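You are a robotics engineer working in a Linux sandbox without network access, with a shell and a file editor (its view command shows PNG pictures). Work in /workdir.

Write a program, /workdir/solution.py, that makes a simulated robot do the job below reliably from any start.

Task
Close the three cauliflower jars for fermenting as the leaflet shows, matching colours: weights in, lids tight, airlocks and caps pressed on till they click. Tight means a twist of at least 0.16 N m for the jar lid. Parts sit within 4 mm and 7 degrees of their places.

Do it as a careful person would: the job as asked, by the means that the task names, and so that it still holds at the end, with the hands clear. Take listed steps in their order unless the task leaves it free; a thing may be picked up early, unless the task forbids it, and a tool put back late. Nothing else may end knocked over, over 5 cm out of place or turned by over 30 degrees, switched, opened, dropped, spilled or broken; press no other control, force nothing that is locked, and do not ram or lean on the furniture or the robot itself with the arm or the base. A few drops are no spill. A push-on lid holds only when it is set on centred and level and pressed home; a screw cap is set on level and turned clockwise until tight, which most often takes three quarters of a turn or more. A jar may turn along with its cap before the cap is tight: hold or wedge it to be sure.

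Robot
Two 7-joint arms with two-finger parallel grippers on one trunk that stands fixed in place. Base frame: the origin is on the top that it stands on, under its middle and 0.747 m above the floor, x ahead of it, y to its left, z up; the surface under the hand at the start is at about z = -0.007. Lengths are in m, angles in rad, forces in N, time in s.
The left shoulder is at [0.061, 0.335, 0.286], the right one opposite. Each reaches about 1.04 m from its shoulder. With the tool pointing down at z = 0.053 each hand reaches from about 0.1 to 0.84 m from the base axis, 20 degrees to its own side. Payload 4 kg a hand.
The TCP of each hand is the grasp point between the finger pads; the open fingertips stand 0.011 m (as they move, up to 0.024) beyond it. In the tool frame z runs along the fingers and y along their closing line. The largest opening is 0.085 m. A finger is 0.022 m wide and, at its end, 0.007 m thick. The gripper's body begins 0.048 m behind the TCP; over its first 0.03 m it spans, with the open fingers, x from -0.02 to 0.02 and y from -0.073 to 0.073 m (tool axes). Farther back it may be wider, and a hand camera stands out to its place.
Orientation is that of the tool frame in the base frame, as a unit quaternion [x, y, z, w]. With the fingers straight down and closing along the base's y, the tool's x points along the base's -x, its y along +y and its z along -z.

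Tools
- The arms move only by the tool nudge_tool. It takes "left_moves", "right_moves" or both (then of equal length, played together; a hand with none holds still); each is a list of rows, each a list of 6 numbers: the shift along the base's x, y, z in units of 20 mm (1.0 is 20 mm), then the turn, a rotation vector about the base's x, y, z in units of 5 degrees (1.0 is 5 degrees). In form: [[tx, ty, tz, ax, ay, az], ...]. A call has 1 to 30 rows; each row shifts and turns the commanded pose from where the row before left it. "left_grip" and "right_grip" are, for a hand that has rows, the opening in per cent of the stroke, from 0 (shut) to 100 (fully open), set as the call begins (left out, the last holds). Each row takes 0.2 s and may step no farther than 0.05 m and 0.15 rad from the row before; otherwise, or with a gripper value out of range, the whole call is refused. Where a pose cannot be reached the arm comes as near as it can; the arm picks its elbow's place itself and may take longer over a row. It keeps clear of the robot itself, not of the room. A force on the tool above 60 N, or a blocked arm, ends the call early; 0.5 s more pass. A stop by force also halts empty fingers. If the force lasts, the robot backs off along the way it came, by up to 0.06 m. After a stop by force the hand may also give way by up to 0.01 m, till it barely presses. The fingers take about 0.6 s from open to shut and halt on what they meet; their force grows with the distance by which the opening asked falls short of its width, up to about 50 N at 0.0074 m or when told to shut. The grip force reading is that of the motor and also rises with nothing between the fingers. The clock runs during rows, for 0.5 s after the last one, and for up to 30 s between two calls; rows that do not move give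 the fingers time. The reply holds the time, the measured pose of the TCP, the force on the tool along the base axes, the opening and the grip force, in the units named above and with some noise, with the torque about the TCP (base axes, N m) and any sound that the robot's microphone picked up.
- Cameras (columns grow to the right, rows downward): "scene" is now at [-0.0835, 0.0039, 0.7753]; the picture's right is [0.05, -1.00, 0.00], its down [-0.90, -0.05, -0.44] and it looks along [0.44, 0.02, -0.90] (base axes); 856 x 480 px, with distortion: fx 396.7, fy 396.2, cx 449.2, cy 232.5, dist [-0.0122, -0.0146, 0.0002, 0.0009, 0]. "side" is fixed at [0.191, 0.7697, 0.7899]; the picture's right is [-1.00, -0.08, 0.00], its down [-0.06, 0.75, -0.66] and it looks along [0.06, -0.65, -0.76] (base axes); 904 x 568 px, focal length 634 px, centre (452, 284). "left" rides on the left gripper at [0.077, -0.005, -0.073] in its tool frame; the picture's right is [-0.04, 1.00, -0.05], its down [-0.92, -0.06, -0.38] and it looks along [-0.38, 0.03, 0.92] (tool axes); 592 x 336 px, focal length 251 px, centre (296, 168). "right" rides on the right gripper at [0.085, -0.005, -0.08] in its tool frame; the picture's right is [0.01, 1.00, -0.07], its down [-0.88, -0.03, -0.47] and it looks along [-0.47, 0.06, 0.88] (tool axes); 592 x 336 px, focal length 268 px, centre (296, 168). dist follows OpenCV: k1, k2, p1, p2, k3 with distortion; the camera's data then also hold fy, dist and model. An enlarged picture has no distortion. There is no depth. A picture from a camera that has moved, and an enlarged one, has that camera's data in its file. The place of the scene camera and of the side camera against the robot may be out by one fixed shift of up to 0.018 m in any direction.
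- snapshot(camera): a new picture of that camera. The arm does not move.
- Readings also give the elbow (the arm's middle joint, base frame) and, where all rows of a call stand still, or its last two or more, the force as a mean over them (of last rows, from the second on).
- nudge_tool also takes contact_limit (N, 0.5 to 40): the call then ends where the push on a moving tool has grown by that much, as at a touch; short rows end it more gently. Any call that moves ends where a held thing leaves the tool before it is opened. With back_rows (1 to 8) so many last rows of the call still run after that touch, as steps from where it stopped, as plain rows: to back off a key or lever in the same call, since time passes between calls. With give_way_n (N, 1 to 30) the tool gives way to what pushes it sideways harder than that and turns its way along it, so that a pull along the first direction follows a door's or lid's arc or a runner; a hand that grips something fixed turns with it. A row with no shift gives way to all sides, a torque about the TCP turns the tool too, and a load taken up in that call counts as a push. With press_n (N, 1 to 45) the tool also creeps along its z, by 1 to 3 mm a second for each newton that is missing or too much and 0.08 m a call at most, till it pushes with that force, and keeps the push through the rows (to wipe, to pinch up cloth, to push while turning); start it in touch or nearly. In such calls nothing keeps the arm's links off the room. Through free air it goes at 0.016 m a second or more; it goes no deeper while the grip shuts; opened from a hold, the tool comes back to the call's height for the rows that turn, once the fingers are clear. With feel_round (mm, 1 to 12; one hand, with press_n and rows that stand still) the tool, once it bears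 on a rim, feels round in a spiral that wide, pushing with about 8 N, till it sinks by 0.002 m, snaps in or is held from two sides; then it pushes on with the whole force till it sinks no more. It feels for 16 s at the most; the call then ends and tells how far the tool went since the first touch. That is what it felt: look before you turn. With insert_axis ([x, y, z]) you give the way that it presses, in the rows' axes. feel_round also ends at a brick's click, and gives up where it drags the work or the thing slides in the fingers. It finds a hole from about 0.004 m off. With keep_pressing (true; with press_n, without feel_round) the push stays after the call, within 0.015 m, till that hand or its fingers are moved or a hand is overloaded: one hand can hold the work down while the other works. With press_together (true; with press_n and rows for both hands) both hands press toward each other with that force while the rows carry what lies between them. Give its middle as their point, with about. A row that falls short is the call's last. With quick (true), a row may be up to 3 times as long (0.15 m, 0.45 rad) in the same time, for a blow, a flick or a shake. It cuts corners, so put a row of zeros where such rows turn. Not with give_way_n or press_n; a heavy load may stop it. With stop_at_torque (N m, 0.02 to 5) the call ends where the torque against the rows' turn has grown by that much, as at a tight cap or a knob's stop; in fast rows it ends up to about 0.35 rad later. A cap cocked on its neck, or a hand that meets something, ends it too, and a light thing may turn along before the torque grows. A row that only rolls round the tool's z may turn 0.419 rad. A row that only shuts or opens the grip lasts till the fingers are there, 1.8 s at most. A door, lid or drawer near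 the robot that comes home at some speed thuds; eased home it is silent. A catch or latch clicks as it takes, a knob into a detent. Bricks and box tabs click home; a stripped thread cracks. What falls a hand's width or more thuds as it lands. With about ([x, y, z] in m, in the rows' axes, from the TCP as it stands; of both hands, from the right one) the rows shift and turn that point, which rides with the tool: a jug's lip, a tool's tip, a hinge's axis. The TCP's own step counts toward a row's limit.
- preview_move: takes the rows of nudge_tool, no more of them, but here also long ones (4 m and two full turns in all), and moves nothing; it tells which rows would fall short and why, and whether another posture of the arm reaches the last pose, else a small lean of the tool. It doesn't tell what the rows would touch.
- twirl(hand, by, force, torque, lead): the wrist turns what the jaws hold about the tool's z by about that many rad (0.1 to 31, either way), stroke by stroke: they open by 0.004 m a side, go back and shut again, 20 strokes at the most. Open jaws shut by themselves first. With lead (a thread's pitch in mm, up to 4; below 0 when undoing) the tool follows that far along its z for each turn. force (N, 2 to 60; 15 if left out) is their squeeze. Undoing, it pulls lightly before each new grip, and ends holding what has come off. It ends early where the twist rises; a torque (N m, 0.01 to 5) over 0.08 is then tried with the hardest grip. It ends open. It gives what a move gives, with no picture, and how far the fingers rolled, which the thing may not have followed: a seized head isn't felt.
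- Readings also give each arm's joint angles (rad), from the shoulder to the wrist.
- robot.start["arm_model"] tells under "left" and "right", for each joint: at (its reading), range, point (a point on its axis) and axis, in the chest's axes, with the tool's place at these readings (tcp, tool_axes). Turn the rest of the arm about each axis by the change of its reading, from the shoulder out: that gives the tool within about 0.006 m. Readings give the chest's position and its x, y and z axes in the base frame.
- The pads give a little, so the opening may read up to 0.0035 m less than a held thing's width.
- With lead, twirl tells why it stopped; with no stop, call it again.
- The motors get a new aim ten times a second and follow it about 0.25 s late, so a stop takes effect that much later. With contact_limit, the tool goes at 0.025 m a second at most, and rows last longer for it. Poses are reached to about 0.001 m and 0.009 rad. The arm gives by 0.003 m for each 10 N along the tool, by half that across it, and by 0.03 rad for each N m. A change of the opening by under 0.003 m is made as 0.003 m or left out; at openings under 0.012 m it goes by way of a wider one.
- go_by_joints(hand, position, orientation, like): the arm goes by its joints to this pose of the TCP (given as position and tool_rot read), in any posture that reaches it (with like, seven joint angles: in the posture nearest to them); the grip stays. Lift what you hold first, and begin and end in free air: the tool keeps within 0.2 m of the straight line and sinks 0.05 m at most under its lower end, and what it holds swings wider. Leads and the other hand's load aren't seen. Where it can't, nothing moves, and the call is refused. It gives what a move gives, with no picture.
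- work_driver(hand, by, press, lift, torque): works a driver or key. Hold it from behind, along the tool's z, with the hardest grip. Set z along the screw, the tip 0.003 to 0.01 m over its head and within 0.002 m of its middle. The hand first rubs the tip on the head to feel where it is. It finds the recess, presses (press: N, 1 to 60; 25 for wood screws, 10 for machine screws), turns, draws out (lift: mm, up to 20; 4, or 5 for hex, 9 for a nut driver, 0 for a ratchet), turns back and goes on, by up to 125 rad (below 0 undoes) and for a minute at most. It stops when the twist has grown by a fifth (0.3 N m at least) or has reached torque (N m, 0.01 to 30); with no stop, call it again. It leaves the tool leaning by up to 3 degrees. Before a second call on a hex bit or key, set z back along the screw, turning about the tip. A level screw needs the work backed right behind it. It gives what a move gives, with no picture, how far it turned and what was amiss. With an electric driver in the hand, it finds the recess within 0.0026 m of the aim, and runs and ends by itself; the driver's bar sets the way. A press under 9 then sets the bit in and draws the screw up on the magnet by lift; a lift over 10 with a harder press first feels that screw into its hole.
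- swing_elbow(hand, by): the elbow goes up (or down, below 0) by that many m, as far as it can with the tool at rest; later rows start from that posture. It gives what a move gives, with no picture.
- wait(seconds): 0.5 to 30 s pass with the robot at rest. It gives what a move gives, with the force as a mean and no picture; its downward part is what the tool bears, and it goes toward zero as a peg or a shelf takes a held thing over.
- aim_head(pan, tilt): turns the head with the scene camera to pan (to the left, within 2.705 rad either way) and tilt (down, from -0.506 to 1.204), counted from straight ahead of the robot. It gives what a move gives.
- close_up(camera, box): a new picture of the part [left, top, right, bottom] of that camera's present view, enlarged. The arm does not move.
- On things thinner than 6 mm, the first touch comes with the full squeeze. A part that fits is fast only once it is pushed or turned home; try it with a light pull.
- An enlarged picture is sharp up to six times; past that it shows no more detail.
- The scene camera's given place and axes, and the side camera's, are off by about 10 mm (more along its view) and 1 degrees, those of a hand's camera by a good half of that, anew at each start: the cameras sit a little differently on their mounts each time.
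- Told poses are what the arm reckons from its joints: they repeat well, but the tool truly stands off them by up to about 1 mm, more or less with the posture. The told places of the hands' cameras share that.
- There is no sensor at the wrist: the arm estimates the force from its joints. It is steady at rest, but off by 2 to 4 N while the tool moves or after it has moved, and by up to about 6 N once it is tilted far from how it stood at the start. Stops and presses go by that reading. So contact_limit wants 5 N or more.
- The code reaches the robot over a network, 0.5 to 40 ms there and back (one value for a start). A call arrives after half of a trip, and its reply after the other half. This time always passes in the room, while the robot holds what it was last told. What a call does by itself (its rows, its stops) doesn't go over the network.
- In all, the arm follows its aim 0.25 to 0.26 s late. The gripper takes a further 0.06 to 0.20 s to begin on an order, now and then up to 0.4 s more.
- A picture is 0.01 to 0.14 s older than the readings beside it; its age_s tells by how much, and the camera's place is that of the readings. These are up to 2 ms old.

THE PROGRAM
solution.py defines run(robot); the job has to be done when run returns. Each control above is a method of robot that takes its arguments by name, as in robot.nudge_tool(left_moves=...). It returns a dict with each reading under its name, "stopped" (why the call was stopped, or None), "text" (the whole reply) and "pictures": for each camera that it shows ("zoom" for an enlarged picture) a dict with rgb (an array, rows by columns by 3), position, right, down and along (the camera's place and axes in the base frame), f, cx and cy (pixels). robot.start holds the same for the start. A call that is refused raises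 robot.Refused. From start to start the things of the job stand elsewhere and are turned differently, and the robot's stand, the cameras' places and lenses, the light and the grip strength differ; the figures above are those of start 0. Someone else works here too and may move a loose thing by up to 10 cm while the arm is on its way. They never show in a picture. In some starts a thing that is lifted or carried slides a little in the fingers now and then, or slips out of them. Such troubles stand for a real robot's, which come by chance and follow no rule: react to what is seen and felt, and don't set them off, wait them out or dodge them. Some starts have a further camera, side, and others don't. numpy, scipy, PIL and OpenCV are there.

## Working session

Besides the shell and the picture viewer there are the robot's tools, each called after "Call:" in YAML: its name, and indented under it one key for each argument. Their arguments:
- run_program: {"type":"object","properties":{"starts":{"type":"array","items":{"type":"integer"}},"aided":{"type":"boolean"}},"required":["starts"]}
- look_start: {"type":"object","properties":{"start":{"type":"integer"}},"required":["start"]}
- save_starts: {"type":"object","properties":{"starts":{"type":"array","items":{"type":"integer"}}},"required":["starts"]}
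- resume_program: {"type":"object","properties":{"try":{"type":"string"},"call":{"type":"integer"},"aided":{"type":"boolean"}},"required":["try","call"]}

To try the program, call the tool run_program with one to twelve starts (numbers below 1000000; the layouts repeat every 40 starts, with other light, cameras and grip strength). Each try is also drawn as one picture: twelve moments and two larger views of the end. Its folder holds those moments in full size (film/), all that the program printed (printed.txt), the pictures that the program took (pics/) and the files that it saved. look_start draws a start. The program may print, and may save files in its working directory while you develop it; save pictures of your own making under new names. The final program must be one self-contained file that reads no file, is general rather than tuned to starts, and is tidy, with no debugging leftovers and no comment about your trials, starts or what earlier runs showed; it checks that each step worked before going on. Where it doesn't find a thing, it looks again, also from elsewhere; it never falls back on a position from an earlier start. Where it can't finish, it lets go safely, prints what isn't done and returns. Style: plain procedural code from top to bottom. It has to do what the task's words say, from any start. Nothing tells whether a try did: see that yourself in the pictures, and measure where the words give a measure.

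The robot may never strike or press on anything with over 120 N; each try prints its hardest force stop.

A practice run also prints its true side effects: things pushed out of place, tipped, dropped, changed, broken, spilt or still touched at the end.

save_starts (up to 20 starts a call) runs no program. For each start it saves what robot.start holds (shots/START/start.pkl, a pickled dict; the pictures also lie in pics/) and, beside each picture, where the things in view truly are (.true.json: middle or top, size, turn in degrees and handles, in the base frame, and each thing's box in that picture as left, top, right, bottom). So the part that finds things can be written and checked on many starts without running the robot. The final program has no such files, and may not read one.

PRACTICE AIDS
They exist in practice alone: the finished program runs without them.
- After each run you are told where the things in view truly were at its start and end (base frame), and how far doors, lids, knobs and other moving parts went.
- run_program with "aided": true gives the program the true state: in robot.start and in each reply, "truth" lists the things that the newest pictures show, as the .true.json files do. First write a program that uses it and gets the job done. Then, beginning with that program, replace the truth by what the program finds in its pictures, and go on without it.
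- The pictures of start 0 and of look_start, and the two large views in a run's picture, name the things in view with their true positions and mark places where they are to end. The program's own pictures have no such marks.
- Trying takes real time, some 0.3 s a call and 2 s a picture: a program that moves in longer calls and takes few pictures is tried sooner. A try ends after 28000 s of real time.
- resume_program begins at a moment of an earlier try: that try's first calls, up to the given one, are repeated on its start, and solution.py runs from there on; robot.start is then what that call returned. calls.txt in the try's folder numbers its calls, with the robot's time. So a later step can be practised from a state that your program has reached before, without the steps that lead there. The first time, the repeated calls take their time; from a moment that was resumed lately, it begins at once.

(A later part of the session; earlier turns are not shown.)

```bash
cd /workdir && cat src/34_fit.py src/35_colour.py src/36_find.py
```

```text
# ---------------------------------------------------------------- fitting a thing to the pictures

FAINT = 0.022  # the change of tone from pixel to pixel at which an edge counts half
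FINE = 0.0012  # how far off an edge is sought for a pose that is nearly right


def edge_field(tones):
    """For each pixel, how clear an edge it is on (0 to 1), at twice the angle of the edge's normal."""
    across, down = (cv2.Sobel(tones, cv2.CV_32F, k, 1 - k, scale=1 / 8) for k in (1, 0))
    aa, dd, ad = (cv2.transform(a * b, np.ones((1, 3))) for a, b in ((across, across), (down, down), (across, down)))
    return cv2.merge([aa - dd, 2 * ad]) / (aa + dd + FAINT ** 2)[..., None]


def nearest_views(views, point, count):
    """The nearest views that have the point in sight."""
    showing = [view for view in views if inside(view, project(view, point), 10)
               and not hidden(point[None], view["o"], view["cover"], 0.003)[0]]
    return sorted(showing, key=lambda view: norm(view["o"] - point))[:count]


def sightings(thing, views, others):
    """Each view that shows enough of the thing, with the edges that it shows."""
    found = []
    for view in views:
        if inside(view, project(view, middle_of(thing)), -80):
            points, directions = edges(thing, view["o"], others + view["cover"])
            shown = inside(view, project(view, points), 4)
            if shown.sum() >= 15:
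                found.append((view, points[shown], directions[shown]))
    return found


def agreement(view, points, directions):
    """How well the view's edges run along these lines, from -1 to 1 for each point."""
    if "field" not in view:
        view["field"] = edge_field(view["tones"])
    pixels = project(view, points)
    x, y = np.moveaxis(unit(project(view, points + 1e-4 * directions) - pixels), -1, 0)
    field = sample(view["field"], pixels)
    return (field[..., 0] * (y * y - x * x) - field[..., 1] * 2 * x * y) * inside(view, pixels)


def rated(thing, match, seen):
    """The thing with its match, the share of its edges that the views confirm, and with the count of these edges."""
    return {**thing, "match": float(match), "count": sum(len(points) for _, points, _ in seen)}


def best_first(things):
    return sorted(things, key=lambda thing: -thing["match"])


def proof(thing):
    """How much speaks for a pose: of two that match alike, the one that explains more edges is the better."""
    return (thing["match"] - 0.3) * thing["count"]


def shifted(thing, pivot, change):
    turn = rot(change[3:])
    return {**thing, "pos": pivot + change[:3] + turn @ (thing["pos"] - pivot), "axes": turn @ thing["axes"]}


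def slack(shift, turn, axes=np.eye(3)):
    """How far a pose may be out along and about these axes, as a matrix of six changes of pose."""
    return np.kron(np.eye(2), axes) * np.r_[np.ones(3) * shift, np.ones(3) * turn]


def search(thing, views, others, pivot, spread, rounds=4):
    """Try many poses within the spread round the pivot, closing in on the one that matches best."""
    dice, best, top = np.random.default_rng(0), np.zeros(6), 0.0
    for width in 0.55 ** np.arange(rounds):
        trials = best + width * np.vstack([np.zeros(6), dice.normal(size=(250, 6))])
        changes = trials @ spread.T
        turns = np.swapaxes(rot(changes[:, 3:]) @ rot(changes[0, 3:]).T, 1, 2)
        seen, marks = sightings(shifted(thing, pivot, changes[0]), views, others), [np.zeros((len(trials), 1))]
        for view, points, directions in seen:
            pick = dice.permutation(len(points))[:300 // len(seen)]
            moved = (points[pick] - pivot - changes[0, :3]) @ turns + pivot + changes[:, None, :3]
            marks.append(agreement(view, moved, directions[pick] @ turns))
        marks = np.hstack(marks).mean(1) - 0.002 * norm(trials) ** 2
        best, top = trials[marks.argmax()], marks.max()
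    return rated(shifted(thing, pivot, spread @ best), top, seen)


def refine(thing, views, others, spread, reach=0.003):
    """Draw the thing's edges onto the nearest edges in the views."""
    start, pivot, change = thing, middle_of(thing), np.zeros(6)
    steps = np.arange(-8, 9)
    for reach in reach * np.array([1, 1, 0.6, 0.4, 0.3]):
        rows, misses = [np.eye(6)], [-change]
        for view, points, directions in sightings(thing, views, others):
            pixels = project(view, points)
            along = unit(project(view, points + 1e-4 * directions) - pixels)
            normal = along[:, ::-1] * [1, -1]
            scale = view["f"] / ((pivot - view["o"]) @ view["R"][:, 2])
            span = max(reach * scale, 1.2)
            pace = max(span / 4, 0.6)
            line = pixels[:, None] + pace * steps[:, None] * normal[:, None]
            tones = sum(sample(view["tones"], line + side * along[:, None]) for side in (-1, 0, 1)) / 3
            slope = norm(tones[:, 2:] - tones[:, :-2]) / (2 * min(pace, 1.2))
            before, at, after = slope[:, :-2], slope[:, 1:-1], slope[:, 2:]
            offset = pace * (steps[2:-2] + 0.5 * (after - before) / np.maximum(2 * at - before - after, 1e-9))
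            worth = ((at >= before) & (at > after)) * at ** 2 / (at ** 2 + FAINT ** 2) * np.exp(-(offset / span) ** 2)
            pick = np.arange(len(points)), worth.argmax(1)
            weight = np.sqrt(worth[pick]) / max(1.5, 0.001 * scale)
            arm = points - pivot - (spread @ change)[:3]
            moves = [project(view, points + 1e-3 * (column[:3] + np.cross(column[3:], arm))) for column in spread.T]
            rows.append(((np.array(moves) - pixels) * normal).sum(2).T * 1e3 * weight[:, None])
            misses.append(np.clip(offset[pick], -99, 99) * weight)
        change = change + np.linalg.lstsq(np.vstack(rows), np.concatenate(misses), rcond=None)[0]
        thing = shifted(start, pivot, spread @ change)
    seen = sightings(thing, views, others)
    marks = [agreement(view, points[None], directions)[0] for view, points, directions in seen]
    return rated(thing, np.concatenate(marks + [[0.0]]).mean(), seen)


# ---------------------------------------------------------------- colours

HUES = {"yellow": (47, 23, 0.36), "purple": (300, 48, 0.14), "red": (5, 23, 0.36)}  # middle, range, least saturation
TINTS = {"yellow": (1, 1, -2), "purple": (1, -3, 2), "red": (2, -1, -1)}
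PAINT = {"weight": (0.013, 0.007), "lid": (0.021, 0.012), "airlock": (0.007, 0.027), "cap": (0.011, 0.007)}


def hsv(shades):
    """Hue in degrees and saturation of an array of RGB shades."""
    flat = cv2.cvtColor(np.asarray(shades, np.float32).reshape(1, -1, 3), cv2.COLOR_RGB2HSV)
    return np.moveaxis(flat.reshape(np.shape(shades)), -1, 0)[:2]


def unlike(colour, shades):
    """How far the shades are from that colour (none stands for white); from 1 on they are of another."""
    hue, saturation = hsv(shades)
    if colour is None:
        return (saturation / 0.33) ** 4
    middle, scope, least = HUES[colour]
    return np.maximum(np.abs(wrap(hue - middle, 360)) / scope, least / (saturation + 0.01)) ** 4


def shade_of(thing, views, others):
    """The shade of a part's body, or of a jar's labels."""
    if thing["kind"] == "jar":
        label = np.array([[0.0295, y, z] for y in np.linspace(-0.016, 0.016, 7) for z in (0.031, 0.036, 0.041)])
        spots, others = np.vstack([label @ rot(UP * k * np.pi / 2) for k in range(4)]), others + solids_of([thing])
    else:
        radius, height = PAINT[thing["kind"]]
        spots = np.array([radius * level(k * np.pi / 6) + height * UP for k in range(12)])
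    points, shades = thing["pos"] + spots @ thing["axes"].T, [np.ones((1, 3))]
    for view in views:
        pixels = project(view, points)
        shown = inside(view, pixels) & ~hidden(points, view["o"], others + view["cover"], 0.0)
        if thing["kind"] == "jar":
            shown &= (unit(view["o"] - points) @ thing["axes"] * np.round(spots / 0.04) * [1, 1, 0]).sum(1) > 0.15
        shades.append(sample(view["rgb"], pixels[None])[0][shown] + 1.0)
    shades = np.vstack(shades)
    return np.median(shades / shades.max(1, keepdims=True), axis=0)


# ---------------------------------------------------------------- finding the things

CELL, CELLS = 0.002, (370, 700)  # the plan of the table
PLAN = np.moveaxis(np.indices(CELLS), 0, -1) * CELL + [0.02, -0.7]
# The least match at which a thing counts as seen.
ENOUGH = {"holder": 0.55, "jar": 0.36, "weight": 0.42, "lid": 0.55, "airlock": 0.33, "cap": 0.55,
          "small board": 0.4, "large board": 0.4, "stands": 0.0, "press": 0.4}


def plan_of(views, height, measure):
    """The mean over the views of a measure of the level plane at that height; what lies in it stays sharp."""
    total, count = np.zeros(CELLS + (3,), np.float32), np.full(CELLS, 0.5, np.float32)
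    for view in views:
        if "worth" not in view:
            rows, columns = view["rgb"].shape[:2]
            flat = (np.dstack(np.meshgrid(range(2, columns, 4), range(2, rows, 4))) - view["centre"]) / view["f"]
            rays = np.dstack([flat, np.ones(flat.shape[:2])]) @ view["R"].T
            steep = np.clip(-4 * unit(rays)[..., 2] - 2.4, 0, 1).astype(np.float32)
            steep.flat[hidden(view["o"] + 0.3 * rays.reshape(-1, 3), view["o"], view["cover"], 0.002)] = 0
            view["worth"] = cv2.resize(steep, (columns, rows))
        low = np.clip((view["o"][:2] - 0.45 - PLAN[0, 0]) / CELL, 0, np.array(CELLS) - 8).astype(int)
        high = np.clip((view["o"][:2] + 0.45 - PLAN[0, 0]) / CELL, low + 8, CELLS).astype(int)
        lens = np.column_stack([[view["f"], 0, 0], [0, view["f"], 0], [*view["centre"], 1]])
        plane = np.column_stack([[0, CELL, 0], [CELL, 0, 0], [*PLAN[tuple(low)], height] - view["o"]])
        warp = lens @ view["R"].T @ plane
        tones, worth = (cv2.warpPerspective(image, warp, (high - low)[::-1], borderMode=border,
                                            flags=cv2.INTER_LINEAR | cv2.WARP_INVERSE_MAP)
                        for image, border in ((view["tones"], cv2.BORDER_REPLICATE), (view["worth"], 0)))
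        values = measure(tones)
        total[low[0]:high[0], low[1]:high[1], :values.shape[2]] += values * worth[..., None]
        count[low[0]:high[0], low[1]:high[1]] += worth
    return total / count[..., None]


def free_cells(things, margin):
    """The cells of the plan that lie farther than the margin from these things."""
    taken = np.zeros(CELLS, np.uint8)
    for middle, axes, half, corner in solids_of(things):
        ends = np.vstack([rim(end * half[2] * UP, half, corner) for end in (-1, 1)]) @ axes.T + middle
        cells = np.round((ends[:, :2] - PLAN[0, 0]) / CELL).astype(np.int32)
        cv2.fillConvexPoly(taken, cv2.convexHull(cells[:, ::-1]), 1)
    return cv2.distanceTransform(1 - taken, cv2.DIST_L2, 5) * CELL > margin


def peaks(marks, count):
    """The cells of the highest peaks."""
    cells = np.argwhere((marks > 0) & (marks == cv2.dilate(marks, np.ones((15, 15)))))
    return sorted(map(tuple, cells), key=lambda cell: -marks[cell])[:count]


def resting(kind, place, height, axes):
    """A thing with its middle over that place, at that height over the table."""
    return make_thing(kind, [*place, state["table"] + height] - axes[:, 2] * length_of(kind) / 2, axes)


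def sweep(kind, poses, survey, allowed, count):
    """Slide a thing's outline over the allowed cells in each pose (height, axes); give it at its best places."""
    best, which = np.zeros(CELLS, np.float32), np.zeros(CELLS, int)
    left, top, columns, rows = cv2.boundingRect(allowed.astype(np.uint8))
    window = np.s_[top:top + rows, left:left + columns]
    for index, pose in enumerate(poses * (rows > 0)):
        points, directions = edges(resting(kind, (0, 0), *pose), 5 * UP)
        pick = np.flatnonzero((np.abs(directions[:, 2]) < 0.7) & (points[:, 2] < 0.22))
        pick = pick[::1 + len(pick) // 120]
        marks = np.zeros((rows, columns), np.float32)
        for point, (x, y) in zip(points[pick].tolist(), unit(directions[pick, :2]).tolist()):
            layer = round(point[2] / 0.004)
            if layer not in survey:
                fields = np.moveaxis(plan_of(survey["views"], layer * 0.004, edge_field), 2, 0)[:2]
                survey[layer] = [np.pad(field, 100) for field in fields]
            row, column = round(point[0] / CELL) + 100 + top, round(point[1] / CELL) + 100 + left
            for field, share in zip(survey[layer], (x * x - y * y, -2 * x * y)):
                cv2.scaleAdd(field[row:row + rows, column:column + columns], share / len(pick), marks, marks)
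        which[window][marks > best[window]] = index
        best[window] = np.maximum(best[window], marks)
    return [{**resting(kind, PLAN[cell], *poses[which[cell]]), "match": best[cell]}
            for cell in peaks(best * allowed, count)]


def turned(heights, period, step):
    """Upright poses at these heights, turned in steps through the period (both in degrees)."""
    return [(height, rot(UP * angle)) for height in heights for angle in np.radians(np.arange(0, period, step))]


def all_ways(step):
    """Axes for a thing that may point anywhere, about that angle apart."""
    return [rot(turn * UP) @ rot([0, tilt, 0]) for tilt in np.linspace(0, np.pi, 1 + round(np.pi / step))
            for turn in np.linspace(0, 2 * np.pi, 1 + round(2 * np.pi * np.sin(tilt) / step), endpoint=False)]


def apart(things, gap):
    """The things that are not within the gap of one before them."""
    kept = []
    for thing in things:
        if all(norm(middle_of(thing) - middle_of(other)) > gap for other in kept):
            kept.append(thing)
    return kept


def guess_airlocks(colours, survey, known):
    """Airlocks at the blots of their colours, each standing or lying as it matches best."""
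    allowed, others = free_cells([thing for thing in known if thing["kind"] != "stands"], 0.004), solids_of(known)
    tones = plan_of(survey["views"], state["table"] + 0.026, lambda tones: tones)
    tint = tones - tones.mean(2, keepdims=True)
    blots = cv2.GaussianBlur(tint, (0, 0), 3.5) - cv2.GaussianBlur(tint, (0, 0), 12)
    shades = np.maximum(np.exp(cv2.GaussianBlur(2 * tones - tint, (0, 0), 2) / 1.5) - 1 / 3, 0.01)
    lying = [frame(level(k * np.pi / 8), UP) for k in range(16)]
    guesses = []
    for colour in colours:
        for cell in peaks(np.float32(blots @ TINTS[colour] * allowed * (unlike(colour, shades) < 1)), 3):
            views = nearest_views(survey["views"], np.r_[PLAN[cell], 0.02], 4)
            trials = [resting("airlock", PLAN[cell] + 0.008 * axes[:2, 2], 0.022, axes) for axes in lying]
            trials = [search(trial, views, others, middle_of(trial), slack(0.004, [0.12, 0.08, 0], trial["axes"]), 2)
                      for trial in trials]
            guesses += best_first(trials)[:2]
            if guesses[-2]["match"] > ENOUGH["airlock"]:
                break
    return guesses + sweep("airlock", [(0.0495, np.eye(3))], survey, allowed, 3)


def guess_resting(kind, colours, survey, known):
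    """The likeliest places of parts that rest on the table or the boards as they are laid out."""
    if kind == "airlock":
        return guess_airlocks(colours, survey, known)
    poses = turned(np.array([0, BOARD]) + length_of(kind) / 2, 90, 10 if kind == "jar" else 90)
    return sweep(kind, poses, survey, free_cells(known, 0.01), len(colours) + (4 if kind == "cap" else 2))


def guess_fallen(kind, colours, survey, known):
    """The likeliest places of parts that lie in any pose on the table, the holder or the jars."""
    ways = all_ways(np.pi / (16 if length_of(kind) > 0.05 else 8))
    points = outline(make_thing(kind, -length_of(kind) / 2 * UP, np.eye(3)))
    by_holder = ~free_cells([thing for thing in known if thing["kind"] == "holder"], 0.03)
    guesses = []
    for height in np.arange(0.029, 0.1, 0.008) if kind == "jar" else np.arange(0.007, 0.17, 0.008):
        poses = [(height, axes) for axes in ways if height + (points @ axes[2]).min() > -0.004]
        gaps = distance_to(solids_of(known), np.dstack([PLAN, np.full(CELLS, state["table"] + height)]))
        guesses += sweep(kind, poses, survey, (gaps > 0.006) & (by_holder | (height < 0.035 + length_of(kind) / 4)), 6)
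    return apart(best_first(guesses), 0.012)[:20 * len(colours)]


def settled(thing):
    """The thing as it would stand at its place: on the table, on a board or aslant on a board's edge."""
    middle, radius = middle_of(thing), BODIES[thing["kind"]][0][1][0]
    probes = np.r_[middle[:2], state["table"] + BOARD / 2] + 0.001 * np.array([[0, 0, 0], [1, 0, 0], [0, 1, 0]])
    beyond, *slope = distance_to(solids_of(state["boards"]), probes)
    axes = rot(swing(thing["axes"][:, 2], UP)) @ thing["axes"]
    poses = [(BOARD, axes)] * int(beyond < 0.004) + [(0, axes)] * int(beyond > radius - 0.005)
    if 0 < beyond < 1.5 * radius:
        tilt = BOARD / (radius + min(beyond, 0.6 * radius))
        poses.append((radius * tilt, rot(tilt * unit(np.cross(UP, [*(slope - beyond), 0]))) @ axes))
    poses = [resting(thing["kind"], middle[:2], floor + length_of(thing["kind"]) / 2, axes) for floor, axes in poses]
    return [{**thing, "pos": pose["pos"], "axes": pose["axes"]} for pose in poses]


def fit_free(guess, views, others):
    """Fit a thing whose pose is about that of the guess."""
    spread = slack(0.003, [0.1, 0.1, 0.2 * (guess["kind"] == "jar")], guess["axes"])
    rough = search(guess, views, others, point_on(guess, 0.7 * length_of(guess["kind"])), spread, 5)
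    return refine(rough, views, others, slack(0.005, 0.15))


def fit_loose(guess, views, others):
    """Fit a loose thing; it stands as it should unless the views say otherwise."""
    views = nearest_views(views, middle_of(guess), 8)
    fits = [fit_free(guess, views, others)]
    if guess["kind"] != "airlock" and slant(fits[0]["axes"][:, 2]) < 0.8:
        for thing in settled(fits[0]):
            tilt = 0.01 * (slant(thing["axes"][:, 2]) > 0.04)
            fits.append(refine(thing, views, others, slack([0.005, 0.005, 0], [tilt, tilt, 0.2])))
    return max(fits, key=lambda thing: thing["match"] - 0.06 * (thing is fits[0]))


def fit_anyhow(guess, views, others):
    """Fit a thing that lies about the guess's place and may point anywhere."""
    kind, trials = guess["kind"], []
    for height, axes in itertools.product(length_of(kind) * np.array([0.3, 0.5]), all_ways(np.pi / 8)):
        pivot, spread = point_on(guess, height), slack(0.004, [0.1, 0.1, 0.15 * (kind == "jar")], axes)
        trials.append(search(make_thing(kind, pivot - height * axes[:, 2], axes), views, others, pivot, spread, 2))
    return max((fit_loose(trial, views, others) for trial in sorted(trials, key=proof)[-10:] + [guess]), key=proof)


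def confirmed(guesses, views, known):
    """The things that the views show at these guesses besides the known things, the surest first."""
    others = solids_of(known)
    fits = best_first(fit_loose(guess, views, others) for guess in guesses)
    return apart([thing for thing in fits if thing["match"] > ENOUGH[thing["kind"]]
                  and middle_of(thing)[2] > state["table"] and distance_to(others, middle_of(thing)) > 0.004
                  and len(nearest_views(views, middle_of(thing), 2)) == 2], 0.028)


def coloured(things, colours, views, known):
    """Those of the things that have these colours, one for each colour at most."""
    misfit = np.zeros((len(things), len(colours)))
    for k, thing in enumerate(things):
        shade = shade_of(thing, views, solids_of(known + things[:k] + things[k + 1:]))
        if thing["kind"] == "jar":  # the labels are small and pale, so the jars are only compared with one another
            misfit[k] = [-0.1 * np.log(shade) @ unit(TINTS[colour]) for colour in colours]
        else:
            misfit[k] = [min(unlike(colour, shade), 2) for colour in colours]
    pairs = linear_sum_assignment((misfit.T - [thing["match"] for thing in things]).T)
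    return [{**things[i], "colour": colours[k]} for i, k in zip(*pairs) if misfit[i, k] < 1]


def best_fit(guesses, survey, known, rise=0.0):
    """The best of these guesses at a thing that stands flat, as a list that is empty if none is good enough."""
    spread = slack([0.01, 0.01, rise], [0, 0, 0.1])
    fits = best_first(refine(guess, survey["views"], solids_of(known), spread, 0.005) for guess in guesses)
    return [thing for thing in fits[:1] if thing["match"] > ENOUGH[thing["kind"]]]


def quarter_turns(things):
    return [{**thing, "axes": thing["axes"] @ rot(UP * k * np.pi / 2)} for thing in things for k in range(4)]


def find_holder(survey):
    guesses = sweep("holder", turned((0.01, 0.018, 0.026), 180, 2), survey, np.ones(CELLS), 1)
    return best_fit(quarter_turns(guesses)[::2], survey, [], 0.01)


def find_slab(kind, survey, known):
    return best_fit(sweep(kind, turned([length_of(kind) / 2], 180, 2), survey, free_cells(known, 0.07), 3), survey, [])


def find_leaflet(cloud, known):
    """The solid of the leaflet, which leans back: the slanting plane with most of the room's points on it."""
    points = cloud[(cloud[:, 2] > state["table"] + 0.02) & (cloud[:, 0] > 0.2)]
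    points = points[distance_to(solids_of(known), points) > 0.02]
    dice, best = np.random.default_rng(0), points[:0]
    for _ in range(300 * (len(points) > 12)):
        a, b, c = dice.choice(points, 3, replace=False)
        normal = unit(np.cross(b - a, c - a))
        on_it = points[np.abs((points - a) @ normal) < 0.004]
        if 0.2 < abs(normal[2]) < 0.8 and len(on_it) > len(best):
            best = on_it
    if len(best) < 12:
        return []
    axes = frame(np.linalg.svd(best - best.mean(0), full_matrices=False)[2][2], UP)
    ends = np.percentile((best - best.mean(0)) @ axes[:, 1], [2, 98])
    middle = best.mean(0) + axes @ [(0.14 - best[:, 2].mean()) / axes[2, 0], ends.mean(), 0]
    return placed([prism(0.15 / axes[2, 0], np.ptp(ends) / 2 + 0.05, -0.006, 0.006)], middle, axes)


def check(thing, views, others, spread):
    """The thing's pose as the views show it, close to where it is thought to be."""
    near = search(thing, views, others, middle_of(thing), spread, 3)
    far = search(thing, views, others, middle_of(thing), 2.5 * spread, 5)
    near, far = (refine(rough, views, others, spread, FINE) for rough in (near, far))
    fit = far if far["match"] > near["match"] + 0.1 else near
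    if fit["match"] < ENOUGH[thing["kind"]]:
        raise Trouble(f"the {thing['kind']} isn't where it should be")
    return fit
```

```bash
cd /workdir && cat src/40_arms.py src/50_survey.py
```

```text
# ---------------------------------------------------------------- the arms

UPPER_ARM, FOREARM, WRIST = 0.4208, 0.3143, 0.3095
WIDE = 0.085
STILL = [0.0] * 6


def call(name, **arguments):
    try:
        reply = getattr(state["robot"], name)(**arguments)
    except state["robot"].Refused as reason:
        raise Refusal(reason) from reason
    if "left_position" in reply:
        state["now"] = reply
    state["clicked"] |= bool(re.search("heard:.*(snap|click)", reply["text"]))
    return reply


def pose(hand):
    return np.array(state["now"][hand + "_position"]), Rotation.from_quat(state["now"][hand + "_tool_rot"]).as_matrix()


def opening(hand):
    return min(max(state["now"][hand + "_gripper_width"], 0.0), WIDE)


def shoulder(hand):
    return np.array([0.06, 0.33 * SIDE[hand], 0.286])


def pointing_down(hand, position, turn):
    """Tool axes with the fingers straight down; with no turn, the camera is on the side away from the shoulder."""
    return frame(-UP, level(heading(position - shoulder(hand)) + turn))


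def posture(hand, position, axes):
    """The joint angles for that pose with the elbow up; where it is out of reach, they are out of their ranges."""
    wrist = position - WRIST * axes[:, 2] - shoulder(hand)
    bend = np.arccos(np.clip((wrist @ wrist - UPPER_ARM ** 2 - FOREARM ** 2) / (2 * UPPER_ARM * FOREARM), -1, 1))
    stoop = slant(unit(wrist)) - np.arctan2(FOREARM * np.sin(bend), UPPER_ARM + FOREARM * np.cos(bend))
    rest = rot([0, -stoop - bend, 0]) @ rot(-heading(wrist) * UP) @ axes
    twist = wrap(heading(rest[:, 2]), np.pi)
    flex = np.arctan2(rest[:, 2] @ level(twist), rest[2, 2])
    roll = heading(rot([0, -flex, 0]) @ rot(-twist * UP) @ rest[:, 0])
    side = -SIDE[hand]
    return np.array([side * heading(wrist), stoop, 0.0, bend, -side * twist, flex, side * wrap(np.pi - roll)])


def in_range(joints):
    return 0.5 < joints[3] < 2.5 and np.all(np.abs(joints) < [1.7, 2.0, 1.0, 2.5, 2.0, 1.95, 2.9])


def tool_at(hand, joints):
    """The pose of the TCP in a posture with the elbow up."""
    side = -SIDE[hand]
    upper = rot(side * joints[0] * UP) @ rot([0, joints[1], 0])
    fore = upper @ rot([0, joints[3], 0])
    axes = fore @ rot(-side * joints[4] * UP) @ rot([0, joints[5], 0]) @ rot((np.pi - side * joints[6]) * UP)
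    return shoulder(hand) + (UPPER_ARM * upper + FOREARM * fore + WRIST * axes)[:, 2], axes


def nudge(hand, rows, grip=None, **limits):
    """Play rows with one hand; give the reason if they were stopped."""
    if grip is not None:
        limits[hand + "_grip"] = float(np.clip(100 * grip / WIDE, 0, 100))
    return call("nudge_tool", **{hand + "_moves": np.array(rows, float).tolist()}, **limits)["stopped"]


def move(hand, position, axes, grip=None, pace=0.022, **limits):
    """Move straight toward a pose, by the pace in each row; give the reason if the move was stopped."""
    here, now = pose(hand)
    way, turn = position - here, rotvec(axes @ now.T)
    count = int(min(max(norm(way) / pace, norm(turn) / 0.12) + 1, 30))
    return nudge(hand, [np.r_[way / 0.02, np.degrees(turn) / 5] / count] * count, grip, **limits)


def reach(hand, position, axes, grip=None, within=0.003):
    """Move straight to a pose through free air."""
    for _ in range(4):
        here, now = pose(hand)
        if grip is None and norm(position - here) < within and norm(rotvec(axes @ now.T)) < 0.006 + 10 * within:
            return
        if stopped := move(hand, position, axes, grip):
            raise Trouble(stopped)
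        grip = None
    if norm(position - pose(hand)[0]) > 0.004:
        raise Trouble("the arm falls short")


def set_grip(hand, width):
    nudge(hand, [STILL], width)


def carried(hand, position, axes):
    """The hand's load as it would stand with the TCP in that pose, as a list of one thing or none."""
    return [{**thing, "pos": position + axes @ thing["hold"][0], "axes": axes @ thing["hold"][1]}
            for thing in state["things"] if thing.get("hand") == hand]


def bulk(hand, position, axes, width):
    """Points all through the hand and round its load, with the TCP in that pose."""
    load = [outline(thing)[::3] for thing in carried(hand, position, axes)]
    return np.vstack([position + hand_dots(round(width, 3)) @ axes.T] + load)


def standing(*but):
    """The things on the table, but these."""
    return [thing for thing in state["things"] if not thing.get("hand") and not any(thing is other for other in but)]


def go_to(hand, position, axes):
    """Go to a pose by the joints, which keeps the elbow up."""
    reply = call("go_by_joints", hand=hand, position=position.tolist(), like=posture(hand, position, axes).tolist(),
                 orientation=Rotation.from_matrix(axes).as_quat().tolist())
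    if reply["stopped"]:
        raise Trouble(reply["stopped"])


def travel(hand, position, axes, grip=None, within=0.003):
    """Go to a pose by way of the free air over the things."""
    solids = solids_of(standing()) + state["leaflet"]
    ends, width = (pose(hand), (position, axes)), opening(hand)
    floor = max([0.06] + [point_on(thing, length_of(thing["kind"]))[2] for thing in standing()]) + 0.03
    for floor in floor + np.arange(0, 0.3, 0.02):
        start, goal = ((at + max(floor - bulk(hand, at, way, width)[:, 2].min(), 0) * UP, way) for at, way in ends)
        route = np.linspace(posture(hand, *start), posture(hand, *goal), 14)
        swept = np.array([bulk(hand, *tool_at(hand, joints), width)[::2] for joints in route])
        if distance_to(solids, swept).min() > 0.025 and swept[..., 2].min() > 0.07:
            break
    reach(hand, *start, within=0.01)
    try:
        go_to(hand, *goal)
    except Refusal:
        for stop in (tool_at(hand, route[4]), tool_at(hand, route[9]), goal):
            go_to(hand, *stop)
    reach(hand, position, axes, grip, within)


def hover(hand, point, behind=0.0):
    """Hold the fingers straight down with the TCP at the point, or that far behind it as the camera sees it."""
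    position, axes = pose(hand)
    close_by = norm(position - point) < 0.05
    axes = frame(-UP, axes[:, 0]) if close_by else pointing_down(hand, point, 0)
    (reach if close_by else travel)(hand, point - behind * axes[:, 0], axes)


def parking(hand):
    position = np.array([0.3, 0.04 + 0.39 * SIDE[hand], 0.32])
    return position, frame(-UP, level(0))


def park(hand):
    if norm(pose(hand)[0] - parking(hand)[0]) > 0.01:
        travel(hand, *parking(hand))


def eye_of(hand, position, axes):
    return position + axes @ state["camera"][hand]["offset"]


def look(hand, point=None, size=None):
    """A view from the hand's camera, enlarged so that it is that high at the point."""
    camera, (position, axes) = state["camera"][hand], pose(hand)
    corner, box = np.zeros(2), camera["size"]
    if size:
        local = (point - eye_of(hand, position, axes)) @ axes @ camera["axes"]
        box = box * np.clip(camera["f"] * size / local[2] / box[1], 0.2, 1)
        corner = np.clip(camera["f"] * local[:2] / local[2] + (camera["size"] - box) / 2, 0, camera["size"] - box)
    picture = call("close_up", camera=hand, box=np.r_[corner, corner + box].tolist())["pictures"]["zoom"]
    return make_view(picture, hand, *pose(hand), opening(hand))


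def begin(robot):
    state.clear()
    state.update(robot=robot, now=robot.start, clicked=False, table=-0.005, things=[], boards=[], leaflet=[], failed=[],
                 camera={}, mount={hand: np.zeros(6) for hand in SIDE})
    for hand in SIDE:
        picture, (position, axes) = robot.start["pictures"][hand], pose(hand)
        state["camera"][hand] = {"offset": (picture["position"] - position) @ axes, "f": picture["f"],
                                 "axes": axes.T @ np.column_stack([picture[key] for key in ("right", "down", "along")]),
                                 "size": np.array(picture["rgb"].shape[1::-1], float)}


# ---------------------------------------------------------------- taking stock

STEPS = ("jar", "weight", "lid", "airlock", "cap")
SEAT = {"jar": 0.014, "weight": 0.103, "lid": 0.109, "airlock": 0.1275, "cap": 0.1875}  # the foot's height at the end
# For each part: how far over its final height it is let go or first rests, and how far it has gone in by then.
FIT = {"jar": (0.0, 0.022), "weight": (0.012, 0.009), "lid": (0.006, 0.009),
       "airlock": (0.001, 0.0115), "cap": (0.001, 0.008)}
# The places from over which the table is surveyed.
AHEAD, MIDDLE, FAR_LEFT = {"left": (0.34, 0.3), "right": (0.34, -0.31)}, (0.38, 0.06), (0.34, 0.5)


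def look_round(hand, place, size=None):
    """Four views from over that place, with the wrist a quarter turn further for each."""
    position = np.r_[np.clip(place[:2], [0.3, -0.31], [0.4, 0.54]), 0.3]
    way = 1 if SIDE[hand] * state["now"][hand + "_joint angles"][6] < 0 else -1
    views = []
    for turn in (0.75, 0.25, -0.25, -0.75):
        travel(hand, position, pointing_down(hand, position, way * turn * np.pi), WIDE)
        views.append(look(hand, place, size))
    return views


def look_aslant(hand):
    """Two views straight down on the hand's side of the table, for which the tool leans."""
    views, camera = [], state["camera"][hand]
    for y in (0.38, 0.2):
        eye = np.array([0.33, y * SIDE[hand], 0.4])
        way = 1 if (SIDE[hand] * state["now"][hand + "_joint angles"][6] < 0) == (y > 0.3) else -1
        axes = pointing_down(hand, eye, 1.4 * way) @ rot(swing(camera["axes"][:, 2], UP))
        travel(hand, eye - axes @ camera["offset"], axes, WIDE)
        views.append(look(hand))
    return views


def things_of(kind):
    return [thing for thing in state["things"] if thing["kind"] == kind]


def on_jar(kind, colour):
    """The part of that kind that has been set in its place for the jar of that colour, if any."""
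    return next((thing for thing in things_of(kind) if thing.get("jar") == colour), None)


def loose_parts():
    return [thing for thing in standing() if thing["kind"] in STEPS and not thing.get("jar")]


def forget(thing):
    state["things"] = [other for other in state["things"] if other is not thing]


def missing(kind):
    """The colours in which no part of that kind is known; the weights have none."""
    colours = [thing["colour"] for thing in things_of(kind)]
    return [None] * (3 - len(colours)) if kind == "weight" else [colour for colour in COLOURS if colour not in colours]


def find_parts(kind, survey):
    known, views = standing(), survey["views"]
    found = confirmed(guess_resting(kind, missing(kind), survey, known), views, known)
    state["things"] += coloured(found, missing(kind), views, known)


def first_views():
    """Views of the whole table from both hands."""
    views = []
    for hand in sorted(SIDE, key=lambda hand: abs(pose(hand)[0][1])):
        position, axes = pose(hand)
        reach(hand, np.r_[position[:2], max(position[2], 0.32)], axes)
        views += look_round(hand, AHEAD[hand])
    views += look_round("left", FAR_LEFT)
    for hand in SIDE:
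        views += look_aslant(hand) + look_round(hand, MIDDLE)
        park(hand)
    return views


def find_all(views):
    """Calibrate the cameras and find everything on the table."""
    cloud, survey = calibrate(views), {"views": views}
    things = state["things"] = find_holder(survey)
    if not things:
        raise Trouble("the jar holder isn't to be seen")
    state["table"] = things[0]["pos"][2] = things[0]["pos"][2] + 0.0007  # its top edges are rounded
    things += find_slab("press", survey, things)
    state["boards"] = []
    for kind in ("large board", "small board"):
        state["boards"] += find_slab(kind, survey, things + state["boards"])
    for kind in ("lid", "jar", "cap", "weight"):
        find_parts(kind, survey)
    stands = [{**board, "kind": "stands"} for board in state["boards"] if board["kind"] == "large board"]
    things += best_fit(quarter_turns(stands), survey, things)
    find_parts("airlock", survey)
    state["leaflet"] = find_leaflet(cloud, things)


def seat(kind, colour):
    """The part of that kind as it is to stand in the end on the jar of that colour."""
    holder = things_of("holder")[0]
    return make_thing(kind, holder["pos"] + holder["axes"] @ [POCKETS[colour], 0, SEAT[kind]], holder["axes"])


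def follow_holder(survey):
    """If the holder has been moved, move what it holds along with it."""
    holder = things_of("holder")[0]
    for found in find_holder(survey):
        change = np.r_[(found["pos"] - holder["pos"])[:2], 0, rotvec(found["axes"] @ holder["axes"].T)]
        if norm(change[:3]) > 0.003 or norm(change[3:]) > 0.03:
            for thing in [thing for thing in state["things"] if thing.get("jar")] + [holder]:
                thing.update(shifted(thing, holder["pos"], change))


def hand_for(place):
    """The hand that works at that place; the other one makes way."""
    hand = "left" if place[1] > 0 else "right"
    park(OTHER[hand])
    return hand


def look_closely(guess):
    """Confirm a part and its pose in enlarged views from all round, and see whether it sits in its final place."""
    kind, place = guess["kind"], middle_of(guess)
    views = look_round(hand_for(place), place, 0.08 + length_of(kind))
    fit = fit_anyhow(guess, views, solids_of(standing()))
    for thing in coloured([fit] * (fit["match"] > ENOUGH[kind] + 0.1), missing(kind), views, standing()):
        state["things"].append(thing)
        if thing["colour"] and slant(thing["axes"][:, 2]) < 0.13:
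            off = thing["pos"] - seat(kind, thing["colour"])["pos"]
            if norm(off[:2]) < 0.006 and -0.003 < off[2] < FIT[kind][0] + 0.003:
                thing["jar"] = thing["colour"]


def weight_in(hand, jar):
    """Look into a jar: a weight in it shows its outline and is smooth, where the florets are rough."""
    hover(hand, point_on(jar, 0.175), 0.04)
    view = look(hand, point_on(jar, 0.11), 0.09)
    jar.update(check(jar, [view], [], slack([0.002, 0.002, 0], 0.003)))
    weight = make_thing("weight", point_on(jar, SEAT["weight"] - SEAT["jar"]), jar["axes"])
    rings = np.multiply.outer([0.003, 0.0105, 0.013], [level(k * np.pi / 12) for k in range(24)])
    roughness = np.median(norm(sample(edge_field(view["tones"]), project(view, point_on(weight, 0.0075) + rings))))
    return search(weight, [view], [], weight["pos"], slack(0.001, 0.02))["match"] - 2 * roughness > 0.2


def find_again(kind, guesses, views, tried):
    """Look closely at the best guesses that the views confirm, but for those at places already tried."""
    for fit in confirmed(guesses, views, standing())[:6]:
        new = all(norm(middle_of(fit) - place) > 0.015 for place in tried)
        if new and coloured([fit], missing(kind), views, standing()):
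            tried.append(middle_of(fit))
            look_closely(fit)


def take_stock(kind, place):
    """Look over the loose parts anew, round that place and then all over the table, till that kind is complete."""
    views, tried = [], {kind: [] for kind in STEPS}
    others = sorted([*AHEAD.values(), MIDDLE, FAR_LEFT], key=lambda other: abs(other[1] - place[1]))
    for place in [place] + others:
        views += look_round(hand_for(place), place)
        survey = {"views": views}
        follow_holder(survey)
        for thing in [thing for thing in loose_parts() if len(nearest_views(views, middle_of(thing), 3)) == 3]:
            fit = fit_loose(thing, views, solids_of(standing(thing)))
            if fit["match"] < ENOUGH[thing["kind"]] or norm(middle_of(fit) - middle_of(thing)) > 0.005:
                forget(thing)
        for lost in filter(missing, STEPS):
            find_again(lost, guess_resting(lost, missing(lost), survey, standing()), views, tried[lost])
        if missing(kind):
            find_again(kind, guess_fallen(kind, missing(kind), survey, standing()), views, tried[kind])
        for jar in [jar for jar in things_of("jar") if jar.get("jar") and not on_jar("weight", jar["jar"])]:
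            if kind == "weight" and missing(kind) and len(views) == 4 and weight_in(hand_for(jar["pos"]), jar):
                state["things"].append({**seat(kind, jar["jar"]), "jar": jar["jar"]})
        if not missing(kind):
            return


def survey_table():
    """Find everything on the table, looking again from elsewhere for what isn't found at once."""
    views = first_views()
    try:
        find_all(views)
    except Trouble:
        for place in ((0.3, 0.18), (0.3, -0.12)):
            views += look_round(hand_for(place), place)
        find_all(views)
    for kind in filter(missing, STEPS):
        take_stock(kind, (0.36, 0.2 if kind == "jar" else -0.2))
```

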